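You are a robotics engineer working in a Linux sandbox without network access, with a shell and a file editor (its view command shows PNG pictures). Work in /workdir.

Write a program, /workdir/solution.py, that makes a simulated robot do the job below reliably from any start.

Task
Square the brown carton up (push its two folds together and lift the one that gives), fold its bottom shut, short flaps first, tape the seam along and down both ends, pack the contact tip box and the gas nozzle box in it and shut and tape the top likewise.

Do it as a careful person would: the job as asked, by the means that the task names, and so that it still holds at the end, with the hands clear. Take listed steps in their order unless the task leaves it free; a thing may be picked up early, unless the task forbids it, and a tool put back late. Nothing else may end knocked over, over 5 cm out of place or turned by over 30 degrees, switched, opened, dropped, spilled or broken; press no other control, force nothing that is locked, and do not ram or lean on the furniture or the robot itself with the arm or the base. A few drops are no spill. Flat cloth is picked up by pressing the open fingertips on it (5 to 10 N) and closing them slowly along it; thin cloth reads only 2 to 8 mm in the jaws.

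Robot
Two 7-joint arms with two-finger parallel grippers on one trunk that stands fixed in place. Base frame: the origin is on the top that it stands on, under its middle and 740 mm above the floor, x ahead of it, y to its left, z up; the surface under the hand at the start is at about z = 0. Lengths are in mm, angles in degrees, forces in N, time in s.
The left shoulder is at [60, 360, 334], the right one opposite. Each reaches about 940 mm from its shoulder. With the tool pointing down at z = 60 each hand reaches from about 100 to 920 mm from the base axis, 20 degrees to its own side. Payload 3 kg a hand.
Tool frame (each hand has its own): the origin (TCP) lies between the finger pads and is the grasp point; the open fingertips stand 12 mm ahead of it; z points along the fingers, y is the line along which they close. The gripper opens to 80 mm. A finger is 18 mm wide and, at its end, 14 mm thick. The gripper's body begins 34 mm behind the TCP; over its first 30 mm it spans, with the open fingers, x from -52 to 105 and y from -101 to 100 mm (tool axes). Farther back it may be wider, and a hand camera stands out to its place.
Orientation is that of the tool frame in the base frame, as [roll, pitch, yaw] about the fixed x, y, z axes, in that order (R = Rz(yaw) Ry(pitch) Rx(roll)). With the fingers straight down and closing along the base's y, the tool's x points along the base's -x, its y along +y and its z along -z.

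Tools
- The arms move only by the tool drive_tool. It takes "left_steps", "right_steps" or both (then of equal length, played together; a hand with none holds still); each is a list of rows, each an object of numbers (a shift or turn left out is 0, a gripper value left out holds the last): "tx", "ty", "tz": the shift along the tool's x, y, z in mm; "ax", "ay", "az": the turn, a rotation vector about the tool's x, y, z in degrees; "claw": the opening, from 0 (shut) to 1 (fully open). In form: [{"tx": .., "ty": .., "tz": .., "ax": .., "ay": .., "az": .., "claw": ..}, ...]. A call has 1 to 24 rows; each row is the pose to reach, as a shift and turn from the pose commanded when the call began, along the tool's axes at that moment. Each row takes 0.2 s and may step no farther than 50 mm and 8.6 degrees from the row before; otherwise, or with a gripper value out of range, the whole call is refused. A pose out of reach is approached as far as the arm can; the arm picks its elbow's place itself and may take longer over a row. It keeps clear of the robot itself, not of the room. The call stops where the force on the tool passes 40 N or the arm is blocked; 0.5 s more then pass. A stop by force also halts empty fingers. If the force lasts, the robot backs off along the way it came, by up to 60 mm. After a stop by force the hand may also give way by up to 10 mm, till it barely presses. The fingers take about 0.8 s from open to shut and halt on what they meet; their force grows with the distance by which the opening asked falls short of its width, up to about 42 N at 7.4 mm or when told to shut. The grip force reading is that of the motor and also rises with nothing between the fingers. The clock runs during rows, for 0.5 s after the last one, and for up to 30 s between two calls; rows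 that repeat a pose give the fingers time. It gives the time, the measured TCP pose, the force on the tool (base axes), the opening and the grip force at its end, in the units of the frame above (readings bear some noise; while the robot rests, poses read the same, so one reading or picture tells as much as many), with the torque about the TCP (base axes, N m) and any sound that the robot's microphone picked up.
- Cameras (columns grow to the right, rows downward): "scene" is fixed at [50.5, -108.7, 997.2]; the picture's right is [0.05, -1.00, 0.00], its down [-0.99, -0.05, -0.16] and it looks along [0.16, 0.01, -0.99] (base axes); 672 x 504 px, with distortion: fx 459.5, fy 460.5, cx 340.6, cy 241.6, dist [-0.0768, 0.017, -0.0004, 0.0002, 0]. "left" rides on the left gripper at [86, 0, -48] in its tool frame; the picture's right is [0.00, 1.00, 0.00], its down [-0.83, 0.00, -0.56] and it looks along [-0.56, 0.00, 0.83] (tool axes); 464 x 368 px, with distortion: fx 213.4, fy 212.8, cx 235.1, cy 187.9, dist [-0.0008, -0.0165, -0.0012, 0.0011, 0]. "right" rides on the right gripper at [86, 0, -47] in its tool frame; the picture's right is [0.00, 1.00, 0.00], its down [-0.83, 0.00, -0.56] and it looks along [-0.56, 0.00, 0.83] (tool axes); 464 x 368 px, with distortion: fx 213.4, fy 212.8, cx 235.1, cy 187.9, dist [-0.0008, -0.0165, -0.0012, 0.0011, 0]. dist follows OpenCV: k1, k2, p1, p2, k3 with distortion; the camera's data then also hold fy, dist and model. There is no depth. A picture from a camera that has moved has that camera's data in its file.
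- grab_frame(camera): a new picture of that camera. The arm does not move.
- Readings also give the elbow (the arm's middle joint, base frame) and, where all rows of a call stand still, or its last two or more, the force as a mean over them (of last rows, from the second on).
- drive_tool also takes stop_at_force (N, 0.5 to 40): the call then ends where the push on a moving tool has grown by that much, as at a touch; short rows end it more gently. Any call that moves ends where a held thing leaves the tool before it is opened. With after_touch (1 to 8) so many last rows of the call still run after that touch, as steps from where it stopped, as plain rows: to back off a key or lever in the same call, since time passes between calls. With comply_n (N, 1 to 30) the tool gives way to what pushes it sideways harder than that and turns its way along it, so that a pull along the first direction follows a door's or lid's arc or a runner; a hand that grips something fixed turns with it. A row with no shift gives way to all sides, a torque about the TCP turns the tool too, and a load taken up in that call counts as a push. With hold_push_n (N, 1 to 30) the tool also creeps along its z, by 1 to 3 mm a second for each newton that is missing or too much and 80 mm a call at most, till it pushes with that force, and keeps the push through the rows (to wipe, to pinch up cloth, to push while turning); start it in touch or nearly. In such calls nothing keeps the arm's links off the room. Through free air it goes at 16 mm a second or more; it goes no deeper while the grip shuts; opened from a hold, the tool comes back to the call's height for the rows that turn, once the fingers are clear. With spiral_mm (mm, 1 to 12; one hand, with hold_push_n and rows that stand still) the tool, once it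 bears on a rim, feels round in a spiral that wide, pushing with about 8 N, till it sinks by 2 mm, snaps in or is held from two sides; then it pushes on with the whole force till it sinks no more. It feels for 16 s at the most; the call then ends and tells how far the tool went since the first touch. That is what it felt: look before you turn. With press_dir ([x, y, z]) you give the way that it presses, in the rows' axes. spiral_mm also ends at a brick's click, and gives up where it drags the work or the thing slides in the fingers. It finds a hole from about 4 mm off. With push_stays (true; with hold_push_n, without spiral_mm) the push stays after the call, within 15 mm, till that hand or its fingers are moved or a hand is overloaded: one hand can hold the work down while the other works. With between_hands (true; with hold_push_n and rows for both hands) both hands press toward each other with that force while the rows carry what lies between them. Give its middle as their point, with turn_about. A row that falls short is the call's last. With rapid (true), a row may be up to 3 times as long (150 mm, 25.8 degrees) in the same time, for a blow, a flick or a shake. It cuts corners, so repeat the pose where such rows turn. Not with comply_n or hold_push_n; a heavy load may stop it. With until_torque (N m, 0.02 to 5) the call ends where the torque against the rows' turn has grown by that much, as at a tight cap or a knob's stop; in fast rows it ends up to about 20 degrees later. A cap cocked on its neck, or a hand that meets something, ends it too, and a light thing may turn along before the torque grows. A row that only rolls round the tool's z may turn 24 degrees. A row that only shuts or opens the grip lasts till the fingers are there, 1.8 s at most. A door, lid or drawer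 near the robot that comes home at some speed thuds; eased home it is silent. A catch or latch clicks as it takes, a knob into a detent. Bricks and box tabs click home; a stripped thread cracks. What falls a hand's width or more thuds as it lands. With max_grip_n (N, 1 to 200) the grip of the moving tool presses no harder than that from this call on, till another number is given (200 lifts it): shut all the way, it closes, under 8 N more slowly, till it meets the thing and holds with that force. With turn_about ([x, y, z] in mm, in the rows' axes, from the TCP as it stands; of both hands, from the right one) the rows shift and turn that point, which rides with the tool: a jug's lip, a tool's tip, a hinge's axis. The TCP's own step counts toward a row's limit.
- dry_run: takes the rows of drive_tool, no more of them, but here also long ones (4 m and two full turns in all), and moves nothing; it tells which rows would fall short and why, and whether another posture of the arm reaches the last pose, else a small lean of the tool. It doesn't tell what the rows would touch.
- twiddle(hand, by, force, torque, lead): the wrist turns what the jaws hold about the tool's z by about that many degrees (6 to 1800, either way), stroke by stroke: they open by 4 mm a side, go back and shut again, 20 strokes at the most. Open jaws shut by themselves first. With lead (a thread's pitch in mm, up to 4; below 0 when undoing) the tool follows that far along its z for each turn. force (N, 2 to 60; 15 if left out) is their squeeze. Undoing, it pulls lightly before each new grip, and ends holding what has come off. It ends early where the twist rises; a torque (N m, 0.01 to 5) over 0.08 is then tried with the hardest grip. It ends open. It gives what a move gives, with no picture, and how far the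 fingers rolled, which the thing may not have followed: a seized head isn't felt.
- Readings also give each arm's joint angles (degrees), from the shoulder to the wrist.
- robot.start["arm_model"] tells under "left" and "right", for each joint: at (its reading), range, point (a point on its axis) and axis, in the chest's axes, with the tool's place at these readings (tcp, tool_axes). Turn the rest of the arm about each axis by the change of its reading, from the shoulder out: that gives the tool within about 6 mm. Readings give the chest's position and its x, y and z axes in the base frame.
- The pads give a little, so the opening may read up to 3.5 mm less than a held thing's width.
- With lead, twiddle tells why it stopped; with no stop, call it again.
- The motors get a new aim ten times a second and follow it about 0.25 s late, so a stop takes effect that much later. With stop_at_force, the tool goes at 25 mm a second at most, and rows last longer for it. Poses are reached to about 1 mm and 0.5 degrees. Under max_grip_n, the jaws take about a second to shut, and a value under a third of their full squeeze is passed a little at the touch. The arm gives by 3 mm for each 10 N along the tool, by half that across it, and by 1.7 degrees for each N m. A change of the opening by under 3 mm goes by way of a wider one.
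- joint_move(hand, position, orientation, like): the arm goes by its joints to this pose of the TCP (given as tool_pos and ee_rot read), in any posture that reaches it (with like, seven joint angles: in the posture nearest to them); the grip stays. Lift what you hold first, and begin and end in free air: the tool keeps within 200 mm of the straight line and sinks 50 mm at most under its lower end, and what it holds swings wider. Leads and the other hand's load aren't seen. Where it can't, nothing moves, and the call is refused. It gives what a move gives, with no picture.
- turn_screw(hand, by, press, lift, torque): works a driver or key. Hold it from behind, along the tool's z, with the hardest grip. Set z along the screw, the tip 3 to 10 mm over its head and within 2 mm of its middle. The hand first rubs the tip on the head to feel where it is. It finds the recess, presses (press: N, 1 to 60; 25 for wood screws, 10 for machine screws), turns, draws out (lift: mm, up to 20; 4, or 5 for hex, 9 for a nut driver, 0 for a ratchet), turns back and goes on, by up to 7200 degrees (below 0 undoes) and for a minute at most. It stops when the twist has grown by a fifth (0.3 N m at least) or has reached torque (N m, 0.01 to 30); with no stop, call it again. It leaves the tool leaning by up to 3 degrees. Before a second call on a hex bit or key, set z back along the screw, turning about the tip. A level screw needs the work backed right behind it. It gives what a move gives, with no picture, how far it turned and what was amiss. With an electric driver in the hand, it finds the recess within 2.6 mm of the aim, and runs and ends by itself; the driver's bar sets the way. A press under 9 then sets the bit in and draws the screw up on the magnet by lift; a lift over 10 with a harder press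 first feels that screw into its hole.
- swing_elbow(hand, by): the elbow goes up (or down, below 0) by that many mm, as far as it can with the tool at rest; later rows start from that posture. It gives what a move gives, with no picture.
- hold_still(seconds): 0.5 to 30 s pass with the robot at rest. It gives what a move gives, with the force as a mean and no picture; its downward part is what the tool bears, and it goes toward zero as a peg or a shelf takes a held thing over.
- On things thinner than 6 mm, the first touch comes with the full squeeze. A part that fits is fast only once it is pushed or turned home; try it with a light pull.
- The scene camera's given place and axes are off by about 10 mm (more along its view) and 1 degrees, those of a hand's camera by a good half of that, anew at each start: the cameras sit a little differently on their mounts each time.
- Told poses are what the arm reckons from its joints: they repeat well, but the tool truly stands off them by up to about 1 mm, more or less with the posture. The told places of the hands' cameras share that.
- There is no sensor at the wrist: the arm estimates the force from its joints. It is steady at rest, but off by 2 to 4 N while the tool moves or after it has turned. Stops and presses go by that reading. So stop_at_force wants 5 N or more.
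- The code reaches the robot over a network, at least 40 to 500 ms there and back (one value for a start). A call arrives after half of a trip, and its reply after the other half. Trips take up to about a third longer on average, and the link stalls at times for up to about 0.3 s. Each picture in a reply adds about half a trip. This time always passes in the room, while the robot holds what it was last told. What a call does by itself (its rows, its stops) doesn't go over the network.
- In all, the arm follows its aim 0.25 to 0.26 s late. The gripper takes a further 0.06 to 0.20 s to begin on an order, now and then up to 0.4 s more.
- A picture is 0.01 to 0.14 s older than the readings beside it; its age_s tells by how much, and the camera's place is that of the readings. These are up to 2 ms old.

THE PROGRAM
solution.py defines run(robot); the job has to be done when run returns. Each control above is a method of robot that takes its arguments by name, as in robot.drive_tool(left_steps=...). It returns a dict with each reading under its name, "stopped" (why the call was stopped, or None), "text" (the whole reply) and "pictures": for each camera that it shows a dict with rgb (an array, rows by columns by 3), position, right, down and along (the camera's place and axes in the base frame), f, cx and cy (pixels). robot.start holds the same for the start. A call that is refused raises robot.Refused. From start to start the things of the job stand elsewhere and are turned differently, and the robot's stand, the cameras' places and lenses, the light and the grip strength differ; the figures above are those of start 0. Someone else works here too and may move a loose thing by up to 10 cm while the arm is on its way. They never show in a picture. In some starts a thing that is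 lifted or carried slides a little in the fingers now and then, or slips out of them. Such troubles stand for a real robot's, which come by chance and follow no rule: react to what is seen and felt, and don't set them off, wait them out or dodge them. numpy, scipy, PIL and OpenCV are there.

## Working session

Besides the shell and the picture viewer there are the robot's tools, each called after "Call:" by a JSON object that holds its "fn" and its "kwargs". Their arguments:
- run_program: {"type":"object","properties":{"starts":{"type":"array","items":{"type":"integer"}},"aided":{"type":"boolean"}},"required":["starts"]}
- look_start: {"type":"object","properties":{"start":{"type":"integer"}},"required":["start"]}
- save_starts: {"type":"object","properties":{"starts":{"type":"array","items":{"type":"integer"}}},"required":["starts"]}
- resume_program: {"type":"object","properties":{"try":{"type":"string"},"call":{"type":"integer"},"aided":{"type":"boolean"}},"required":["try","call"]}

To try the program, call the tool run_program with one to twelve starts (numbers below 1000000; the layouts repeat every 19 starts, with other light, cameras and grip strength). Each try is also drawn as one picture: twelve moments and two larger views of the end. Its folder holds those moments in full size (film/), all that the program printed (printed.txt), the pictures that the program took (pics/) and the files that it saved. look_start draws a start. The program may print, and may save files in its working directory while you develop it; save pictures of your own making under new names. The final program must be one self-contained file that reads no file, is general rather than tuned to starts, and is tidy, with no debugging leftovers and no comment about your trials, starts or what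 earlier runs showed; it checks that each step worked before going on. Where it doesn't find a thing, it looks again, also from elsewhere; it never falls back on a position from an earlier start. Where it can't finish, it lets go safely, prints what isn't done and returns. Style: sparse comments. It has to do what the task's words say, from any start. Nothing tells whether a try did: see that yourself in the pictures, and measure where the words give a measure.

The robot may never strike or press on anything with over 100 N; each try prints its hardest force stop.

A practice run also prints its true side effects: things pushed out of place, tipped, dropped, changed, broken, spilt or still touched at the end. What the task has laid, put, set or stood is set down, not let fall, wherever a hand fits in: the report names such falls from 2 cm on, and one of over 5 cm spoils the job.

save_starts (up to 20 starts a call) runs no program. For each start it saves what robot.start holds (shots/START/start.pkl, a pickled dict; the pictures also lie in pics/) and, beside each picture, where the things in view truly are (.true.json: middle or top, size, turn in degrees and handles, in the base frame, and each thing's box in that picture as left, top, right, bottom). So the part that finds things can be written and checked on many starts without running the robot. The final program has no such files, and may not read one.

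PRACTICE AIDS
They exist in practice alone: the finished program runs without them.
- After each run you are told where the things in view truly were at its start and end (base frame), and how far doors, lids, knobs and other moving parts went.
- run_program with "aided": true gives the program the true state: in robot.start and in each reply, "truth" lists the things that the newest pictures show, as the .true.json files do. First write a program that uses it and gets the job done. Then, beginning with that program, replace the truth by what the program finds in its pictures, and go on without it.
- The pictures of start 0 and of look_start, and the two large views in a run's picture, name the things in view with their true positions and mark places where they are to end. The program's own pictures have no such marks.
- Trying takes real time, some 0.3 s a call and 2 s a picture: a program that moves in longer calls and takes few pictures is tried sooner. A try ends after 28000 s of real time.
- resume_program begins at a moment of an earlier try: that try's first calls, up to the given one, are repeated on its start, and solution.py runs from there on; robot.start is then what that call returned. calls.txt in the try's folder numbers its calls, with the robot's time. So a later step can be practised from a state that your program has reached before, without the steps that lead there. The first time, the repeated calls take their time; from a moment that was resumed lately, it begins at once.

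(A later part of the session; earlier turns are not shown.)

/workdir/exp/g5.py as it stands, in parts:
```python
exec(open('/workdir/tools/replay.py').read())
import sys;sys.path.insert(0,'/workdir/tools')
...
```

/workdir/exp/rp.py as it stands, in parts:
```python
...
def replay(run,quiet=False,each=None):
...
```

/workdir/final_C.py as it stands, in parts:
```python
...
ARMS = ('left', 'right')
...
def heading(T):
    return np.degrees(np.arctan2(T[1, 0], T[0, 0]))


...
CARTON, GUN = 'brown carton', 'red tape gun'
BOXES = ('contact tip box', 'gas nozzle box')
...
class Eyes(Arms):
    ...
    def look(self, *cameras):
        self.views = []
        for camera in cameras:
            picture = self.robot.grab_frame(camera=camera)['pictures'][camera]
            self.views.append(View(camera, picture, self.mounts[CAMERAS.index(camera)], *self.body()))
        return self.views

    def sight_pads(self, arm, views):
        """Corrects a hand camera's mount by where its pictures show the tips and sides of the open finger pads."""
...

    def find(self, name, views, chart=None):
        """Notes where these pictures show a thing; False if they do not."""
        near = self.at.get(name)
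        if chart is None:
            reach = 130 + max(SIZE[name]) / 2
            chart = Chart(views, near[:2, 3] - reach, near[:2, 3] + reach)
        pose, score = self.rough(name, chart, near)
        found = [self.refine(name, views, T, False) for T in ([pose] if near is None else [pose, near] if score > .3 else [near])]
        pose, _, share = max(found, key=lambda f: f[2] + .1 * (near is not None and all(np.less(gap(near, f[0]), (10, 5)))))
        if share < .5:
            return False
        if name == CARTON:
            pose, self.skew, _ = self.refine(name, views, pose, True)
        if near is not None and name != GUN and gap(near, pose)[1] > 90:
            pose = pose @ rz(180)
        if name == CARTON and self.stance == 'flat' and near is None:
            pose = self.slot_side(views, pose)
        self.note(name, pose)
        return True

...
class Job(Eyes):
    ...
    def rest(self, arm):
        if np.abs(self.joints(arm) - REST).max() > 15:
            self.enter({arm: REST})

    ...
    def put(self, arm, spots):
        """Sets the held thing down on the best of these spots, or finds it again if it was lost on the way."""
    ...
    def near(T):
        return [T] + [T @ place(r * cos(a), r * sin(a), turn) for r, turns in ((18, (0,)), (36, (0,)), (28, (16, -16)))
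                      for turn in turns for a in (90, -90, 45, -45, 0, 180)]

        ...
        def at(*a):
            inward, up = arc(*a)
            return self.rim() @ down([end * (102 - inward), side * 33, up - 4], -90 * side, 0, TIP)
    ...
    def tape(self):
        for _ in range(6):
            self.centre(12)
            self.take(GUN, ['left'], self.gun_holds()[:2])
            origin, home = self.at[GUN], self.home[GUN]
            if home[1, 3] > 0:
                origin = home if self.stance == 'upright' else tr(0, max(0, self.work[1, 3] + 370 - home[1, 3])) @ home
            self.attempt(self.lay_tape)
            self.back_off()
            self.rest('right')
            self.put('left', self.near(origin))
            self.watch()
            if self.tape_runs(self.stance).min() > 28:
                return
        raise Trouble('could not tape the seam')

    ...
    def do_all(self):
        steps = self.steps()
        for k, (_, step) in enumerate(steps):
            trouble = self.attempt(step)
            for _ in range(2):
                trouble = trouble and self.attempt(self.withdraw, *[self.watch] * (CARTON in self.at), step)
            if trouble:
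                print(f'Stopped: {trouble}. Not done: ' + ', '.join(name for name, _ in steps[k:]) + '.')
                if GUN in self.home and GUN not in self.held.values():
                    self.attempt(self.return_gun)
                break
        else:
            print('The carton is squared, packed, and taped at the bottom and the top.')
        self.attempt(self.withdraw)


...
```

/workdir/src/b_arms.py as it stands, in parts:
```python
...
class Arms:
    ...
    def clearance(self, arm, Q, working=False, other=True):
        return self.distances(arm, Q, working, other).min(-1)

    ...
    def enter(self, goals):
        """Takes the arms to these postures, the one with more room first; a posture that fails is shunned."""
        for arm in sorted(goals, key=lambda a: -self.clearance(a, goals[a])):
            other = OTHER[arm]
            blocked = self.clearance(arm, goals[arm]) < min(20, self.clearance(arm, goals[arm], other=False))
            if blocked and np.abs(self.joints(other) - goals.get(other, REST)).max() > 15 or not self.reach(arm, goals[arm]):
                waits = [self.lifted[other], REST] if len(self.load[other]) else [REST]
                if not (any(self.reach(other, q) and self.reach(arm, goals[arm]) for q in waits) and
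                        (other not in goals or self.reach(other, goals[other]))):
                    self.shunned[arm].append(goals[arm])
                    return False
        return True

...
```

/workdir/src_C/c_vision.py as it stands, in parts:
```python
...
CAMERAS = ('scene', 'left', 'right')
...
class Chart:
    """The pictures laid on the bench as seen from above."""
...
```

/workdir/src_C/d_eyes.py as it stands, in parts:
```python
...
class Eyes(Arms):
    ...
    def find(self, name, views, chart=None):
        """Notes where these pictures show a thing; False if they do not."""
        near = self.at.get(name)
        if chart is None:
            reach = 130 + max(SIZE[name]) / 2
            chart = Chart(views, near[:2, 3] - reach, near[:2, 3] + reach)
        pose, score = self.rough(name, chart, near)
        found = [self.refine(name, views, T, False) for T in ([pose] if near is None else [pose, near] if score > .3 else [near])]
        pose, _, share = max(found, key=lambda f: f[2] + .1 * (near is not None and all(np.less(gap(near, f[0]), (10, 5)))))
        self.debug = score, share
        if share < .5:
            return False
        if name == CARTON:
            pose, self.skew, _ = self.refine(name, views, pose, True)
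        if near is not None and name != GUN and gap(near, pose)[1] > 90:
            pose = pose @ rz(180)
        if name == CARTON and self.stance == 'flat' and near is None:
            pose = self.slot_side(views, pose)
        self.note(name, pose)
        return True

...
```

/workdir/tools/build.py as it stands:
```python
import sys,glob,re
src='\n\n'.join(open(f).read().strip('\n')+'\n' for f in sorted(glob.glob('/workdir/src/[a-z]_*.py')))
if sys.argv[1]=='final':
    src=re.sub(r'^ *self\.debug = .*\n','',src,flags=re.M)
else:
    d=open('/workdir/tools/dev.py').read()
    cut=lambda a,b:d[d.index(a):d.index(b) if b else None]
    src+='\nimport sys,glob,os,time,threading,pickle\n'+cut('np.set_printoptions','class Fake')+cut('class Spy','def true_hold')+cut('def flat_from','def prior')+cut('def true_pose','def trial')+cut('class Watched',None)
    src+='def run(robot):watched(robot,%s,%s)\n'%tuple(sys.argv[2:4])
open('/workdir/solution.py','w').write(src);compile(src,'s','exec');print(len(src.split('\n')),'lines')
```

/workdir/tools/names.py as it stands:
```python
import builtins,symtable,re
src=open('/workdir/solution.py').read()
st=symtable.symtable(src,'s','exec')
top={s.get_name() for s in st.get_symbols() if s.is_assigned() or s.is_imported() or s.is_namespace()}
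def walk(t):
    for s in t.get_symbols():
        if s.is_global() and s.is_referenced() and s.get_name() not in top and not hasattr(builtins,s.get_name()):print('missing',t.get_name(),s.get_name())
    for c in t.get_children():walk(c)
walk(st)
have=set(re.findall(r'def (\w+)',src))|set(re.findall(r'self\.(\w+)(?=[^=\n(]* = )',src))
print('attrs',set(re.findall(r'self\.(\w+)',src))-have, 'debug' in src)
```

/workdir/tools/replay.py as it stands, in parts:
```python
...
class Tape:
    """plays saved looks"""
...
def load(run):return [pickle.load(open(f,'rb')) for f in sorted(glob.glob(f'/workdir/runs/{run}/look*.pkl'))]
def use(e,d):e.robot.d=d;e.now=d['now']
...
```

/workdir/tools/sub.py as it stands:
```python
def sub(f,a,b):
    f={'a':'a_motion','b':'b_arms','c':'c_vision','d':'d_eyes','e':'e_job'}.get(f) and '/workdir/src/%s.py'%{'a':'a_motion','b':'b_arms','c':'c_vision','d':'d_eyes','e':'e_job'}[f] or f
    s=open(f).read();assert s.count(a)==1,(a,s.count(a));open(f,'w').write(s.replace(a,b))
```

View /workdir/m.png

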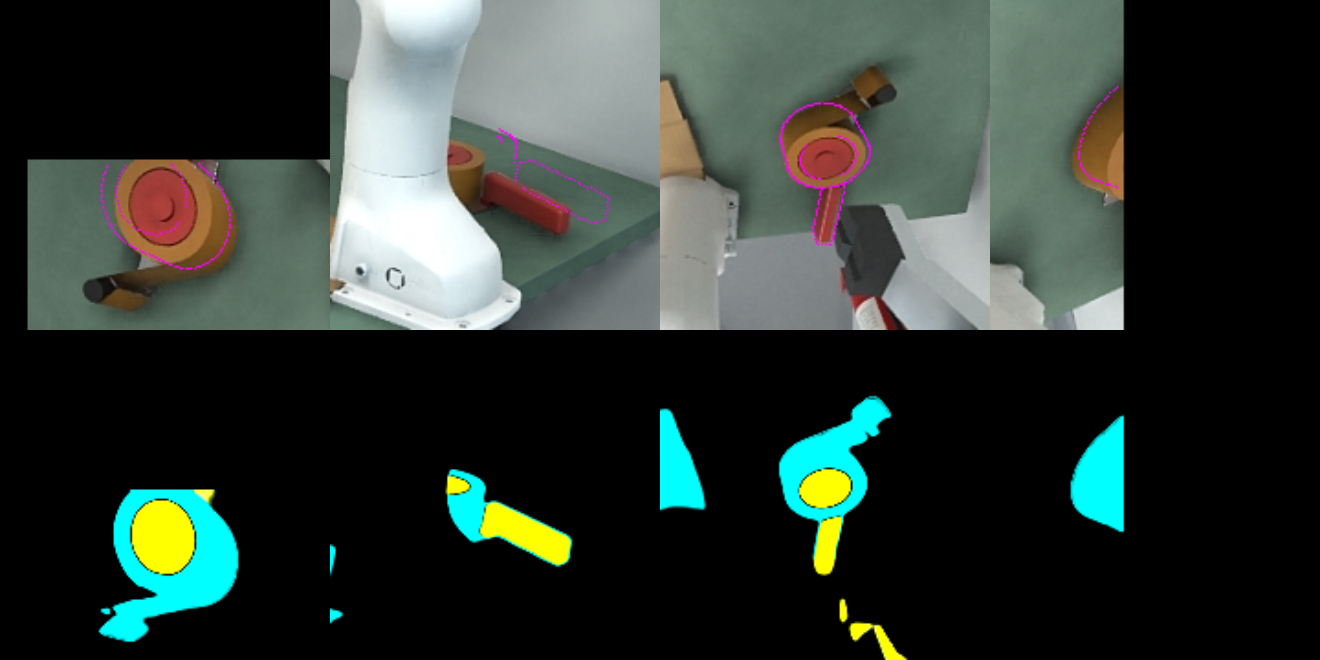

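```bash
cd /workdir && sed -n '/^class Chart/,$p' src/c_vision.py | head -24; python3 - <<'E'
exec(open('/workdir/tools/sub.py').read())
sub('d','''        self.debug = score, share
        if share < .5:
            return False
''','''        self.debug = score, share
        close = [v for v in views if v.camera != 'scene']
        if name != CARTON and share < .7 and 0 < len(close) < len(views):
            if self.find(name, close, Chart(close, chart.cells[0, 0], chart.cells[-1, -1]), max(share, least)):
                return True
        if share < least:
            return False
''')
sub('d','''    def find(self, name, views, chart=None):
        """Notes where these pictures show a thing; False if they do not."""''','''    def find(self, name, views, chart=None, least=.5):
        """Notes where these pictures show a thing; False if they do not. A poor fit is tried again with the hands' cameras alone."""''')
sub('e',"*[self.watch] * (CARTON in self.at), step)","*[self.watch] * (k > 0), step)")
sub('b','''the one with more room first; a posture that fails is shunned."""
        for arm in sorted(goals, key=lambda a: -self.clearance(a, goals[a])):''','''the one with more room first; a posture that fails is shunned."""
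        for arm in sorted(goals, key=lambda a: -self.clearance(a, goals[a])):''')
sub('e','''            self.rest('right')
            self.put('left', self.near(origin))''','''            self.put('left', self.near(origin))''')
E
cat > exp/sv.py <<'E'
exec(open('/workdir/tools/replay.py').read())
for run in sys.argv[1].split(','):
    D=load(run);e=Job(Tape(D[0]));views=[]
    for k in range(3):
        use(e,D[k]);views+=[v for v in e.look(*CAMERAS) if v.camera!='scene' or k==1]
    for arm in ARMS:e.sight_pads(arm,views)
    chart=Chart(views,(-460,-860),(800,860))
    for name in (CARTON,GUN,*BOXES):
        t=time.time();ok=e.find(name,views,chart);T=e.at.get(name);print(run,name,ok,np.array(e.debug).round(2).tolist(),T is not None and (T[:2,3].round().tolist(),round(heading(T))),'%.1fs'%(time.time()-t))
    print(e.mounts.round(1).tolist())
E
cd tools && python3 ../exp/sv.py 053_start510; cd ..; timeout 100 python3 exp/gr.py 11,1 & timeout 100 python3 exp/gr.py 0,17; wait
```

```text
class Chart:
    """The pictures laid on the bench as seen from above."""

    def __init__(self, views, low, high):
        self.views = views
        self.cells = np.stack(np.meshgrid(*map(np.arange, low, high, (CELL, CELL)), indexing='ij'), -1).astype(np.float32)

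    def layer(self, z):
        return np.dstack([self.cells, np.full(self.cells.shape[:2], z, np.float32)])

    def evidence(self, kind, low, high, unseen=0):
        """From -1 to 1: whether that material fills the column between these heights."""
        total, weights = .02 * unseen, .02
        for view in self.views:
            u, far, seen = view.project(self.layer(low))
            top, _, top_seen = (u, far, seen) if high == low else view.project(self.layer(high))
            share = np.minimum(np.where(seen, sample(view.kinds[kind], u), 1), np.where(top_seen, sample(view.kinds[kind], top), 1))
            weight = (seen | top_seen) * np.minimum(view.focus[0] / far, 1) ** 2
            total, weights = total + weight * (2 * share - 1), weights + weight
        return (total / weights).astype(np.float32)

    def match(self, terms, yaws, bonus=0):
        """The best pose for terms of (evidence, plan, weight of the plan's surround), and its score."""
        best = (-9, None)
053_start510 brown carton True [0.7, 0.82] ([168.0, -236.0], -86) 0.9s
053_start510 red tape gun True [0.54, 0.88] ([124.0, -587.0], -10) 4.5s
053_start510 contact tip box True [0.63, 0.91] ([145.0, 64.0], 64) 0.6s
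053_start510 gas nozzle box True [0.59, 0.98] ([270.0, 118.0], 2) 0.7s
[[0.6, 0.0, -4.6, 0.0, 0.2, 0.8], [-0.0, 6.1, -10.8, 0.1, 0.2, 0.2], [1.0, -3.7, -14.1, -0.0, -0.2, -0.0]]
11 430 pic:14 tap:13 [e197>142>142 z230 n44 0s] put:13 [e142>142>197 z323 n39 0s] | pic:14 tap:11 [e197>139>142 z279 n54 0s] put:13 [e142>142>197 z220 n33 0s] |
0 750 pic:4 tap:8 [e170>169>462 z285 n39 0s] put:9 [e462>171>171 z295 n41 0s] | pic:10 tap:5 [e171>171>462 z238 n48 0s] put:9 [e462>171>171 z225 n48 0s] |
17 430 pic:14 tap:8 [e146>142>142 z236 n54 0s] put:13 [e142>142>146 z289 n45 0s] | pic:14 tap:11 [e146>142>142 z293 n45 0s] put:13 [e142>142>146 z221 n35 0s] |
1 355 pic:7 tap:8 [e263>82>82 z236 n49 0s] put:5 [e82>82>263 z288 n43 1s] | pic:9 tap:9 [e264>-341>82 z670 n125 5s] put:6 [e82>82>263 z299 n43 0s] |
```

```bash
cd /workdir && python3 tools/build.py final && python3 tools/names.py && cp solution.py final_D.py && wc solution.py && diff final_C.py final_D.py
```

```text
1644 lines
attrs set() False
 1643 11337 84903 solution.py
889,890c889,890
<     def find(self, name, views, chart=None):
<         """Notes where these pictures show a thing; False if they do not."""
---
>     def find(self, name, views, chart=None, least=.5):
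>         """Notes where these pictures show a thing; False if they do not. A poor fit is tried again with the hands' cameras alone."""
898c898,902
<         if share < .5:
---
>         close = [v for v in views if v.camera != 'scene']
>         if name != CARTON and share < .7 and 0 < len(close) < len(views):
>             if self.find(name, close, Chart(close, chart.cells[0, 0], chart.cells[-1, -1]), max(share, least)):
>                 return True
>         if share < least:
1565d1568
<             self.rest('right')
1628c1631
<                 trouble = trouble and self.attempt(self.withdraw, *[self.watch] * (CARTON in self.at), step)
---
>                 trouble = trouble and self.attempt(self.withdraw, *[self.watch] * (k > 0), step)
```

Call:
{"fn": "run_program", "kwargs": {"starts": [2001,2002,2003,2004,2005,2006,2007,2008,2009,2010]}}

```text
start 2001: the program ran to its end; ended at 942 s after 577 calls; force stops 0; side effects: none; picture: runs/054_start2001/film.png
truly, at the start (base frame, mm): brown carton middle [207.0, -212.0, 2.0], turned -116.0 degrees; contact tip box middle [120.0, 59.0, 14.0], turned 112.0 degrees; brown carton inside top [172.0, -194.0, 74.0], turned -116.0 degrees; gas nozzle box middle [283.0, -13.0, 18.0], turned -110.0 degrees; leaflet middle [556.0, -264.0, 128.0], turned -79.0 degrees; red tape gun middle [144.0, -545.0, 29.0], turned 13.0 degrees; drive roller box middle [695.0, 300.0, 16.0], turned -90.0 degrees; brown carton back top flap middle [219.0, -373.0, 11.0], turned to 0.0 degrees (shut 90.0, open 0.0); brown carton left top flap middle [290.0, -219.0, 8.0], turned to 0.0 degrees (shut 90.0, open 0.0)
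truly, at the end (base frame, mm): leaflet middle [561.0, -263.0, 128.0], turned -79.0 degrees; drive roller box middle [695.0, 300.0, 16.0], turned -90.0 degrees
truly, parts that move: brown carton back top flap turns from 90 (shut) to 0 (open) degrees: 0 at the start, -0.1 to 90.3 on the way, 90.2 at the end; brown carton left top flap turns from 90 (shut) to 0 (open) degrees: 0 at the start, 0 to 106.2 on the way, 89.9 at the end; brown carton front top flap turns from 90 (shut) to 0 (open) degrees: 0 at the start, -0.3 to 90.3 on the way, 90.3 at the end; brown carton left wall turns from 90 (shut) to 0 (open) degrees: 2 at the start, 2 to 133.7 on the way, 89.7 at the end; brown carton back wall turns from 90 (shut) to 0 (open) degrees: 178 at the start, 46.3 to 178 on the way, 90.3 at the end; brown carton left bottom flap turns from 90 (shut) to 0 (open) degrees: 0 at the start, 0 to 106.2 on the way, 89.6 at the end; brown carton front bottom flap turns from 90 (shut) to 0 (open) degrees: 0 at the start, -1.5 to 90.4 on the way, 90 at the end; brown carton back bottom flap turns from 90 (shut) to 0 (open) degrees: 0 at the start, -1.8 to 90.3 on the way, 90 at the end
The carton is squared, packed, and taped at the bottom and the top.

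start 2002: the program ran to its end; ended at 1077 s after 553 calls; force stops 0; side effects: none; picture: runs/054_start2002/film.png
truly, at the start (base frame, mm): contact tip box middle [154.0, -220.0, 14.0], turned 167.0 degrees; brown carton inside top [196.0, 168.0, 74.0], turned 21.0 degrees; gas nozzle box middle [101.0, -29.0, 18.0], turned -88.0 degrees; brown carton right top flap middle [312.0, 338.0, 4.0], turned to -0.0 degrees (shut 90.0, open 0.0); red tape gun middle [246.0, 475.0, 29.0], turned 180.0 degrees; brown carton back top flap middle [283.0, 331.0, 11.0], turned to 0.0 degrees (shut 90.0, open 0.0); brown carton right wall middle [340.0, 266.0, 4.0], turned to 2.0 degrees (shut 90.0, open 0.0); brown carton right bottom flap middle [368.0, 194.0, 4.0], turned to -0.0 degrees (shut 90.0, open 0.0); brown carton back wall middle [312.0, 255.0, 11.0], turned to 178.0 degrees (shut 90.0, open 0.0); brown carton back bottom flap middle [342.0, 180.0, 11.0], turned to 0.0 degrees (shut 90.0, open 0.0)
truly, at the end (base frame, mm): brown carton middle [216.0, 133.0, 47.0], turned 91.0 degrees; brown carton right top flap middle [287.0, 200.0, 89.0], turned to 89.9 degrees (shut 90.0, open 0.0)
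truly, parts that move: brown carton right top flap turns from 90 (shut) to 0 (open) degrees: -0 at the start, -0.9 to 105.1 on the way, 89.9 at the end; brown carton back top flap turns from 90 (shut) to 0 (open) degrees: 0 at the start, 0 to 90.3 on the way, 90.2 at the end; brown carton right wall turns from 90 (shut) to 0 (open) degrees: 2 at the start, 2 to 133.4 on the way, 89.8 at the end; brown carton right bottom flap turns from 90 (shut) to 0 (open) degrees: -0 at the start, -0 to 107.2 on the way, 89.8 at the end; brown carton back wall turns from 90 (shut) to 0 (open) degrees: 178 at the start, 46.6 to 178 on the way, 90.2 at the end; brown carton back bottom flap turns from 90 (shut) to 0 (open) degrees: 0 at the start, -0.2 to 90.3 on the way, 90 at the end; brown carton front bottom flap turns from 90 (shut) to 0 (open) degrees: 0 at the start, -0.9 to 90.3 on the way, 89.8 at the end; brown carton front top flap turns from 90 (shut) to 0 (open) degrees: 0 at the start, -0.4 to 90.3 on the way, 90.3 at the end
The carton is squared, packed, and taped at the bottom and the top.

start 2003: the program ran to its end; ended at 1076 s after 611 calls; force stops 0; side effects: none; picture: runs/054_start2003/film.png
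truly, at the start (base frame, mm): brown carton middle [99.0, -182.0, 2.0], turned -84.0 degrees; contact tip box middle [357.0, 13.0, 14.0], turned 70.0 degrees; brown carton inside top [59.0, -186.0, 74.0], turned -84.0 degrees; gas nozzle box middle [130.0, 36.0, 18.0], turned 38.0 degrees; leaflet middle [555.0, -158.0, 128.0], turned -104.0 degrees; red tape gun middle [139.0, -520.0, 29.0], turned 3.0 degrees; brown carton right top flap middle [195.0, -342.0, 4.0], turned to -0.0 degrees (shut 90.0, open 0.0); brown carton back top flap middle [195.0, -312.0, 11.0], turned to 0.0 degrees (shut 90.0, open 0.0); brown carton back wall middle [114.0, -321.0, 11.0], turned to 178.0 degrees (shut 90.0, open 0.0)
truly, at the end (base frame, mm): brown carton middle [333.0, 121.0, 48.0], turned -90.0 degrees; leaflet middle [555.0, -158.0, 128.0], turned -104.0 degrees; drive roller box middle [695.0, 400.0, 16.0], turned -90.0 degrees
truly, parts that move: brown carton right top flap turns from 90 (shut) to 0 (open) degrees: -0 at the start, -0 to 105.5 on the way, 89.9 at the end; brown carton back top flap turns from 90 (shut) to 0 (open) degrees: 0 at the start, -0.3 to 90.3 on the way, 90.2 at the end; brown carton back wall turns from 90 (shut) to 0 (open) degrees: 178 at the start, 47 to 178 on the way, 90.2 at the end; brown carton back bottom flap turns from 90 (shut) to 0 (open) degrees: 0 at the start, -1.9 to 90.3 on the way, 89.7 at the end; brown carton front top flap turns from 90 (shut) to 0 (open) degrees: 0 at the start, 0 to 90.3 on the way, 90.2 at the end; brown carton left top flap turns from 90 (shut) to 0 (open) degrees: 0 at the start, -0.8 to 105.6 on the way, 89.9 at the end; brown carton left wall turns from 90 (shut) to 0 (open) degrees: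 2 at the start, 2 to 133 on the way, 89.8 at the end; brown carton front bottom flap turns from 90 (shut) to 0 (open) degrees: 0 at the start, -1.4 to 90.3 on the way, 89.8 at the end
The carton is squared, packed, and taped at the bottom and the top.

start 2004: the program ran to its end; ended at 435 s after 246 calls; force stops 3, the hardest at 49 N; side effects: none; picture: runs/054_start2004/film.png
truly, at the start (base frame, mm): brown carton middle [265.0, 150.0, 2.0], turned 90.0 degrees; contact tip box middle [382.0, -134.0, 14.0], turned -36.0 degrees; brown carton inside top [305.0, 150.0, 74.0], turned 90.0 degrees; gas nozzle box middle [102.0, -154.0, 18.0], turned -19.0 degrees; brown carton back bottom flap middle [346.0, 290.0, 11.0], turned to 0.0 degrees (shut 90.0, open 0.0); brown carton right bottom flap middle [343.0, 320.0, 4.0], turned to -0.0 degrees (shut 90.0, open 0.0); brown carton back wall middle [265.0, 290.0, 11.0], turned to 178.0 degrees (shut 90.0, open 0.0); brown carton front bottom flap middle [346.0, 150.0, 2.0], turned to 0.0 degrees (shut 90.0, open 0.0); brown carton left bottom flap middle [342.0, 120.0, 8.0], turned to 0.0 degrees (shut 90.0, open 0.0); red tape gun middle [246.0, 475.0, 29.0], turned 180.0 degrees; brown carton back top flap middle [184.0, 290.0, 11.0], turned to 0.0 degrees (shut 90.0, open 0.0); brown carton left wall middle [265.0, 120.0, 8.0], turned to 2.0 degrees (shut 90.0, open 0.0)
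truly, at the end (base frame, mm): brown carton middle [299.0, 21.0, 2.0], turned 90.0 degrees; contact tip box middle [395.0, -480.0, 14.0], turned 180.0 degrees; gas nozzle box middle [102.0, -154.0, 18.0], turned -19.0 degrees; brown carton right bottom flap middle [375.0, 144.0, 70.0], turned to -0.4 degrees (shut 90.0, open 0.0)
truly, parts that move: brown carton back bottom flap turns from 90 (shut) to 0 (open) degrees: 0 at the start, 0 to 0 on the way, 0 at the end; brown carton right bottom flap turns from 90 (shut) to 0 (open) degrees: -0 at the start, -1.2 to -0 on the way, -0.4 at the end; brown carton back wall turns from 90 (shut) to 0 (open) degrees: 178 at the start, 46.6 to 178 on the way, 106.6 at the end; brown carton front bottom flap turns from 90 (shut) to 0 (open) degrees: 0 at the start, 0 to 0.7 on the way, 0.7 at the end; brown carton left bottom flap turns from 90 (shut) to 0 (open) degrees: 0 at the start, 0 to 0 on the way, 0 at the end; brown carton back top flap turns from 90 (shut) to 0 (open) degrees: 0 at the start, 0 to 0 on the way, 0 at the end; brown carton left wall turns from 90 (shut) to 0 (open) degrees: 2 at the start, 2 to 133.4 on the way, 73.4 at the end; brown carton front top flap turns from 90 (shut) to 0 (open) degrees: 0 at the start, 0 to 0.5 on the way, 0.5 at the end
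Stopped: the left arm ran into something. Not done: stand it bottom up, fold the bottom, tape the bottom, stand it upright, pack the boxes, fold the top, tape the top, put the tape gun back.

start 2005: the program ran to its end; ended at 927 s after 539 calls; force stops 0; side effects: none; picture: runs/054_start2005/film.png
truly, at the start (base frame, mm): brown carton middle [265.0, 150.0, 2.0], turned 90.0 degrees; contact tip box middle [321.0, -71.0, 14.0], turned 16.0 degrees; brown carton inside top [305.0, 150.0, 74.0], turned 90.0 degrees; gas nozzle box middle [297.0, -202.0, 18.0], turned -71.0 degrees; brown carton left bottom flap middle [342.0, 120.0, 8.0], turned to 0.0 degrees (shut 90.0, open 0.0); brown carton back bottom flap middle [346.0, 290.0, 11.0], turned to 0.0 degrees (shut 90.0, open 0.0); brown carton front bottom flap middle [346.0, 150.0, 2.0], turned to 0.0 degrees (shut 90.0, open 0.0); brown carton right bottom flap middle [342.0, 320.0, 4.0], turned to -0.0 degrees (shut 90.0, open 0.0); brown carton left wall middle [265.0, 120.0, 8.0], turned to 2.0 degrees (shut 90.0, open 0.0); brown carton back wall middle [265.0, 290.0, 11.0], turned to 178.0 degrees (shut 90.0, open 0.0)
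truly, at the end (base frame, mm): brown carton middle [215.0, 130.0, 47.0], turned 91.0 degrees; brown carton right top flap middle [286.0, 198.0, 89.0], turned to 89.9 degrees (shut 90.0, open 0.0)
truly, parts that move: brown carton left bottom flap turns from 90 (shut) to 0 (open) degrees: 0 at the start, 0 to 104 on the way, 89.6 at the end; brown carton back bottom flap turns from 90 (shut) to 0 (open) degrees: 0 at the start, -0.5 to 90.3 on the way, 89.9 at the end; brown carton front bottom flap turns from 90 (shut) to 0 (open) degrees: 0 at the start, -1.5 to 90.3 on the way, 89.8 at the end; brown carton right bottom flap turns from 90 (shut) to 0 (open) degrees: -0 at the start, -0 to 108 on the way, 89.7 at the end; brown carton left wall turns from 90 (shut) to 0 (open) degrees: 2 at the start, 2 to 133.9 on the way, 89.8 at the end; brown carton back wall turns from 90 (shut) to 0 (open) degrees: 178 at the start, 46.1 to 178 on the way, 90.2 at the end; brown carton back top flap turns from 90 (shut) to 0 (open) degrees: 0 at the start, 0 to 90.4 on the way, 90.2 at the end; brown carton front top flap turns from 90 (shut) to 0 (open) degrees: 0 at the start, -0.1 to 90.3 on the way, 90.2 at the end
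The carton is squared, packed, and taped at the bottom and the top.

start 2006: the program ran to its end; ended at 1019 s after 526 calls; force stops 0; side effects: none; picture: runs/054_start2006/film.png
truly, at the start (base frame, mm): contact tip box middle [373.0, -3.0, 14.0], turned 147.0 degrees; brown carton inside top [351.0, 164.0, 74.0], turned 74.0 degrees; gas nozzle box middle [274.0, -155.0, 18.0], turned -123.0 degrees; brown carton back bottom flap middle [429.0, 287.0, 11.0], turned to 0.0 degrees (shut 90.0, open 0.0); brown carton back wall middle [350.0, 309.0, 11.0], turned to 178.0 degrees (shut 90.0, open 0.0); brown carton back top flap middle [272.0, 331.0, 11.0], turned to 0.0 degrees (shut 90.0, open 0.0); red tape gun middle [258.0, 488.0, 29.0], turned -178.0 degrees; brown carton front bottom flap middle [391.0, 153.0, 2.0], turned to 0.0 degrees (shut 90.0, open 0.0); brown carton left bottom flap middle [379.0, 125.0, 8.0], turned to 0.0 degrees (shut 90.0, open 0.0)
truly, at the end (base frame, mm): brown carton middle [215.0, 133.0, 47.0], turned 90.0 degrees; brown carton right top flap middle [287.0, 200.0, 89.0], turned to 89.9 degrees (shut 90.0, open 0.0)
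truly, parts that move: brown carton back bottom flap turns from 90 (shut) to 0 (open) degrees: 0 at the start, -0.8 to 90.3 on the way, 89.9 at the end; brown carton back wall turns from 90 (shut) to 0 (open) degrees: 178 at the start, 46.2 to 178 on the way, 90.2 at the end; brown carton back top flap turns from 90 (shut) to 0 (open) degrees: 0 at the start, -0.1 to 90.3 on the way, 90.1 at the end; brown carton front bottom flap turns from 90 (shut) to 0 (open) degrees: 0 at the start, -1.4 to 90.3 on the way, 89.3 at the end; brown carton left bottom flap turns from 90 (shut) to 0 (open) degrees: 0 at the start, 0 to 105.4 on the way, 89.6 at the end; brown carton left wall turns from 90 (shut) to 0 (open) degrees: 2 at the start, 2 to 133.8 on the way, 89.8 at the end; brown carton front top flap turns from 90 (shut) to 0 (open) degrees: 0 at the start, -0.3 to 90.3 on the way, 90.3 at the end; brown carton left top flap turns from 90 (shut) to 0 (open) degrees: 0 at the start, 0 to 104.8 on the way, 89.9 at the end
The carton is squared, packed, and taped at the bottom and the top.

start 2007: the program ran to its end; ended at 939 s after 531 calls; force stops 0; side effects: none; picture: runs/054_start2007/film.png
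truly, at the start (base frame, mm): contact tip box middle [378.0, -155.0, 14.0], turned 23.0 degrees; brown carton inside top [194.0, 160.0, 74.0], turned 10.0 degrees; gas nozzle box middle [146.0, -80.0, 18.0], turned -98.0 degrees; red tape gun middle [245.0, 475.0, 29.0], turned 180.0 degrees; brown carton back top flap middle [311.0, 303.0, 11.0], turned to 0.0 degrees (shut 90.0, open 0.0); brown carton back wall middle [325.0, 223.0, 11.0], turned to 178.0 degrees (shut 90.0, open 0.0); brown carton front top flap middle [173.0, 279.0, 2.0], turned to 0.0 degrees (shut 90.0, open 0.0); brown carton right bottom flap middle [367.0, 152.0, 4.0], turned to -0.0 degrees (shut 90.0, open 0.0); brown carton left top flap middle [144.0, 271.0, 8.0], turned to 0.0 degrees (shut 90.0, open 0.0); brown carton back bottom flap middle [338.0, 143.0, 11.0], turned to 0.0 degrees (shut 90.0, open 0.0); brown carton left wall middle [157.0, 194.0, 8.0], turned to 2.0 degrees (shut 90.0, open 0.0); brown carton front bottom flap middle [201.0, 119.0, 2.0], turned to 0.0 degrees (shut 90.0, open 0.0)
truly, at the end (base frame, mm): brown carton middle [216.0, 130.0, 47.0], turned 90.0 degrees; brown carton right top flap middle [288.0, 197.0, 89.0], turned to 89.9 degrees (shut 90.0, open 0.0)
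truly, parts that move: brown carton back top flap turns from 90 (shut) to 0 (open) degrees: 0 at the start, -0.2 to 90.3 on the way, 90.2 at the end; brown carton back wall turns from 90 (shut) to 0 (open) degrees: 178 at the start, 46.5 to 178 on the way, 90.2 at the end; brown carton front top flap turns from 90 (shut) to 0 (open) degrees: 0 at the start, -0.2 to 90.3 on the way, 90.3 at the end; brown carton right bottom flap turns from 90 (shut) to 0 (open) degrees: -0 at the start, -0 to 106.9 on the way, 89.7 at the end; brown carton left top flap turns from 90 (shut) to 0 (open) degrees: 0 at the start, 0 to 104.3 on the way, 89.9 at the end; brown carton back bottom flap turns from 90 (shut) to 0 (open) degrees: 0 at the start, -0.3 to 90.3 on the way, 90.1 at the end; brown carton left wall turns from 90 (shut) to 0 (open) degrees: 2 at the start, 2 to 133.5 on the way, 89.8 at the end; brown carton front bottom flap turns from 90 (shut) to 0 (open) degrees: 0 at the start, -1.1 to 90.3 on the way, 89.6 at the end
The carton is squared, packed, and taped at the bottom and the top.

start 2008: the program ran to its end; ended at 1468 s after 847 calls; force stops 1, the hardest at 42 N; side effects: none; picture: runs/054_start2008/film.png
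truly, at the start (base frame, mm): brown carton middle [291.0, 247.0, 2.0], turned 155.0 degrees; contact tip box middle [359.0, -116.0, 14.0], turned -52.0 degrees; brown carton inside top [308.0, 282.0, 74.0], turned 155.0 degrees; gas nozzle box middle [276.0, 11.0, 18.0], turned 128.0 degrees; red tape gun middle [322.0, 507.0, 29.0], turned 170.0 degrees; brown carton front bottom flap middle [326.0, 320.0, 2.0], turned to 0.0 degrees (shut 90.0, open 0.0); brown carton left bottom flap middle [351.0, 304.0, 8.0], turned to 0.0 degrees (shut 90.0, open 0.0); brown carton back bottom flap middle [199.0, 380.0, 11.0], turned to 0.0 degrees (shut 90.0, open 0.0); brown carton left wall middle [318.0, 234.0, 8.0], turned to 2.0 degrees (shut 90.0, open 0.0); brown carton back wall middle [164.0, 306.0, 11.0], turned to 178.0 degrees (shut 90.0, open 0.0)
truly, at the end (base frame, mm): brown carton middle [217.0, 131.0, 47.0], turned 90.0 degrees; brown carton right top flap middle [289.0, 197.0, 89.0], turned to 89.8 degrees (shut 90.0, open 0.0)
truly, parts that move: brown carton front bottom flap turns from 90 (shut) to 0 (open) degrees: 0 at the start, -1.7 to 90.3 on the way, 90 at the end; brown carton left bottom flap turns from 90 (shut) to 0 (open) degrees: 0 at the start, 0 to 105 on the way, 89.7 at the end; brown carton back bottom flap turns from 90 (shut) to 0 (open) degrees: 0 at the start, -1 to 90.3 on the way, 90 at the end; brown carton left wall turns from 90 (shut) to 0 (open) degrees: 2 at the start, 2 to 133.6 on the way, 89.8 at the end; brown carton back wall turns from 90 (shut) to 0 (open) degrees: 178 at the start, 46.4 to 178 on the way, 90.2 at the end; brown carton left top flap turns from 90 (shut) to 0 (open) degrees: 0 at the start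, 0 to 105.4 on the way, 89.8 at the end; brown carton front top flap turns from 90 (shut) to 0 (open) degrees: 0 at the start, -0.2 to 90.3 on the way, 90.1 at the end; brown carton back top flap turns from 90 (shut) to 0 (open) degrees: 0 at the start, -0.1 to 90.3 on the way, 90.1 at the end
The carton is squared, packed, and taped at the bottom and the top.

start 2009: the program ran to its end; ended at 1132 s after 647 calls; force stops 0; side effects: none; picture: runs/054_start2009/film.png
truly, at the start (base frame, mm): brown carton middle [265.0, 150.0, 2.0], turned 90.0 degrees; contact tip box middle [320.0, -85.0, 14.0], turned -31.0 degrees; brown carton inside top [305.0, 150.0, 74.0], turned 90.0 degrees; gas nozzle box middle [245.0, -174.0, 18.0], turned 23.0 degrees; brown carton back bottom flap middle [346.0, 290.0, 11.0], turned to 0.0 degrees (shut 90.0, open 0.0); brown carton right bottom flap middle [342.0, 320.0, 4.0], turned to -0.0 degrees (shut 90.0, open 0.0); brown carton back wall middle [265.0, 290.0, 11.0], turned to 178.0 degrees (shut 90.0, open 0.0); brown carton front bottom flap middle [346.0, 150.0, 2.0], turned to 0.0 degrees (shut 90.0, open 0.0); red tape gun middle [245.0, 475.0, 29.0], turned 180.0 degrees; brown carton left bottom flap middle [342.0, 120.0, 8.0], turned to 0.0 degrees (shut 90.0, open 0.0)
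truly, at the end (base frame, mm): brown carton middle [211.0, 130.0, 47.0], turned 91.0 degrees; brown carton right top flap middle [281.0, 197.0, 89.0], turned to 89.9 degrees (shut 90.0, open 0.0)
truly, parts that move: brown carton back bottom flap turns from 90 (shut) to 0 (open) degrees: 0 at the start, -0.3 to 90.3 on the way, 89.8 at the end; brown carton right bottom flap turns from 90 (shut) to 0 (open) degrees: -0 at the start, -0 to 106.5 on the way, 89.8 at the end; brown carton back wall turns from 90 (shut) to 0 (open) degrees: 178 at the start, 46.4 to 178 on the way, 90.3 at the end; brown carton front bottom flap turns from 90 (shut) to 0 (open) degrees: 0 at the start, -1.1 to 90.3 on the way, 89.8 at the end; brown carton left bottom flap turns from 90 (shut) to 0 (open) degrees: 0 at the start, 0 to 105 on the way, 89.7 at the end; brown carton left wall turns from 90 (shut) to 0 (open) degrees: 2 at the start, 2 to 133.6 on the way, 89.7 at the end; brown carton back top flap turns from 90 (shut) to 0 (open) degrees: 0 at the start, -0.4 to 90.3 on the way, 90.2 at the end; brown carton front top flap turns from 90 (shut) to 0 (open) degrees: 0 at the start, -0.2 to 90.3 on the way, 90.3 at the end
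The carton is squared, packed, and taped at the bottom and the top.

start 2010: the program ran to its end; ended at 484 s after 321 calls; force stops 0; side effects: none; picture: runs/054_start2010/film.png
truly, at the start (base frame, mm): contact tip box middle [378.0, -6.0, 14.0], turned -32.0 degrees; brown carton inside top [274.0, 189.0, 74.0], turned 117.0 degrees; gas nozzle box middle [153.0, -47.0, 18.0], turned 148.0 degrees; red tape gun middle [235.0, 488.0, 29.0], turned 178.0 degrees; brown carton back bottom flap middle [248.0, 333.0, 11.0], turned to 0.0 degrees (shut 90.0, open 0.0)
truly, at the end (base frame, mm): brown carton middle [297.0, 26.0, 2.0], turned 90.0 degrees; contact tip box middle [370.0, -480.0, 14.0], turned -180.0 degrees; gas nozzle box middle [120.0, -120.0, 18.0], turned 90.0 degrees; brown carton right bottom flap middle [374.0, 140.0, 72.0], turned to 0.0 degrees (shut 90.0, open 0.0)
truly, parts that move: brown carton back bottom flap turns from 90 (shut) to 0 (open) degrees: 0 at the start, 0 to 0 on the way, 0 at the end; brown carton left bottom flap turns from 90 (shut) to 0 (open) degrees: 0 at the start, 0 to 0.1 on the way, 0.1 at the end; brown carton front bottom flap turns from 90 (shut) to 0 (open) degrees: 0 at the start, 0 to 0.1 on the way, 0.1 at the end; brown carton left wall turns from 90 (shut) to 0 (open) degrees: 2 at the start, 2 to 133.6 on the way, 80 at the end; brown carton back wall turns from 90 (shut) to 0 (open) degrees: 178 at the start, 46.4 to 178 on the way, 100 at the end; brown carton left top flap turns from 90 (shut) to 0 (open) degrees: 0 at the start, 0 to 0 on the way, 0 at the end; brown carton front top flap turns from 90 (shut) to 0 (open) degrees: 0 at the start, 0 to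 0.1 on the way, 0.1 at the end; brown carton back top flap turns from 90 (shut) to 0 (open) degrees: 0 at the start, 0 to 0 on the way, 0 at the end
Stopped: could not turn the carton over. Not done: stand it bottom up, fold the bottom, tape the bottom, stand it upright, pack the boxes, fold the top, tape the top, put the tape gun back.
```

```bash
cd /workdir && cat runs/054_start2004/printed.txt; cat runs/054_start2010/printed.txt; tail -60 runs/054_start2004/calls.txt | cut -c1-200; nproc
```

```text
Stopped: the left arm ran into something. Not done: stand it bottom up, fold the bottom, tape the bottom, stand it upright, pack the boxes, fold the top, tape the top, put the tape gun back.
Stopped: could not turn the carton over. Not done: stand it bottom up, fold the bottom, tape the bottom, stand it upright, pack the boxes, fold the top, tape the top, put the tape gun back.
186 329.4 s drive_tool
187 331.7 s joint_move
188 334.2 s joint_move
189 334.6 s grab_frame
190 335.2 s grab_frame
191 335.8 s grab_frame
192 337.4 s drive_tool
193 340.0 s joint_move
194 342.6 s joint_move
195 343.6 s drive_tool
196 346.4 s joint_move
197 349.2 s joint_move
198 349.5 s grab_frame
199 350.1 s grab_frame
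200 350.6 s grab_frame
201 353.1 s drive_tool
202 357.3 s joint_move
203 362.1 s joint_move
204 365.4 s joint_move
205 368.2 s joint_move
206 369.7 s drive_tool
207 372.8 s joint_move
208 374.3 s drive_tool
209 377.5 s joint_move
210 377.8 s grab_frame
211 378.4 s grab_frame
212 378.9 s grab_frame
213 379.7 s grab_frame
214 380.2 s grab_frame
215 380.7 s grab_frame
216 382.3 s drive_tool
217 383.8 s joint_move
218 384.8 s drive_tool
219 386.3 s joint_move
220 386.8 s grab_frame
221 387.4 s grab_frame
222 387.9 s grab_frame
223 389.5 s drive_tool
224 391.9 s joint_move
225 394.4 s joint_move
226 395.5 s drive_tool
227 397.8 s joint_move
228 400.7 s joint_move
229 401.1 s grab_frame
230 401.6 s grab_frame
231 402.1 s grab_frame
232 403.6 s drive_tool
233 406.3 s joint_move
234 409.0 s joint_move
235 410.2 s drive_tool
236 412.9 s joint_move
237 415.7 s joint_move
238 416.0 s grab_frame
239 416.6 s grab_frame
240 417.1 s grab_frame
241 419.4 s drive_tool
242 423.6 s joint_move
243 428.4 s joint_move
244 431.8 s joint_move
245 434.7 s joint_move
2
```

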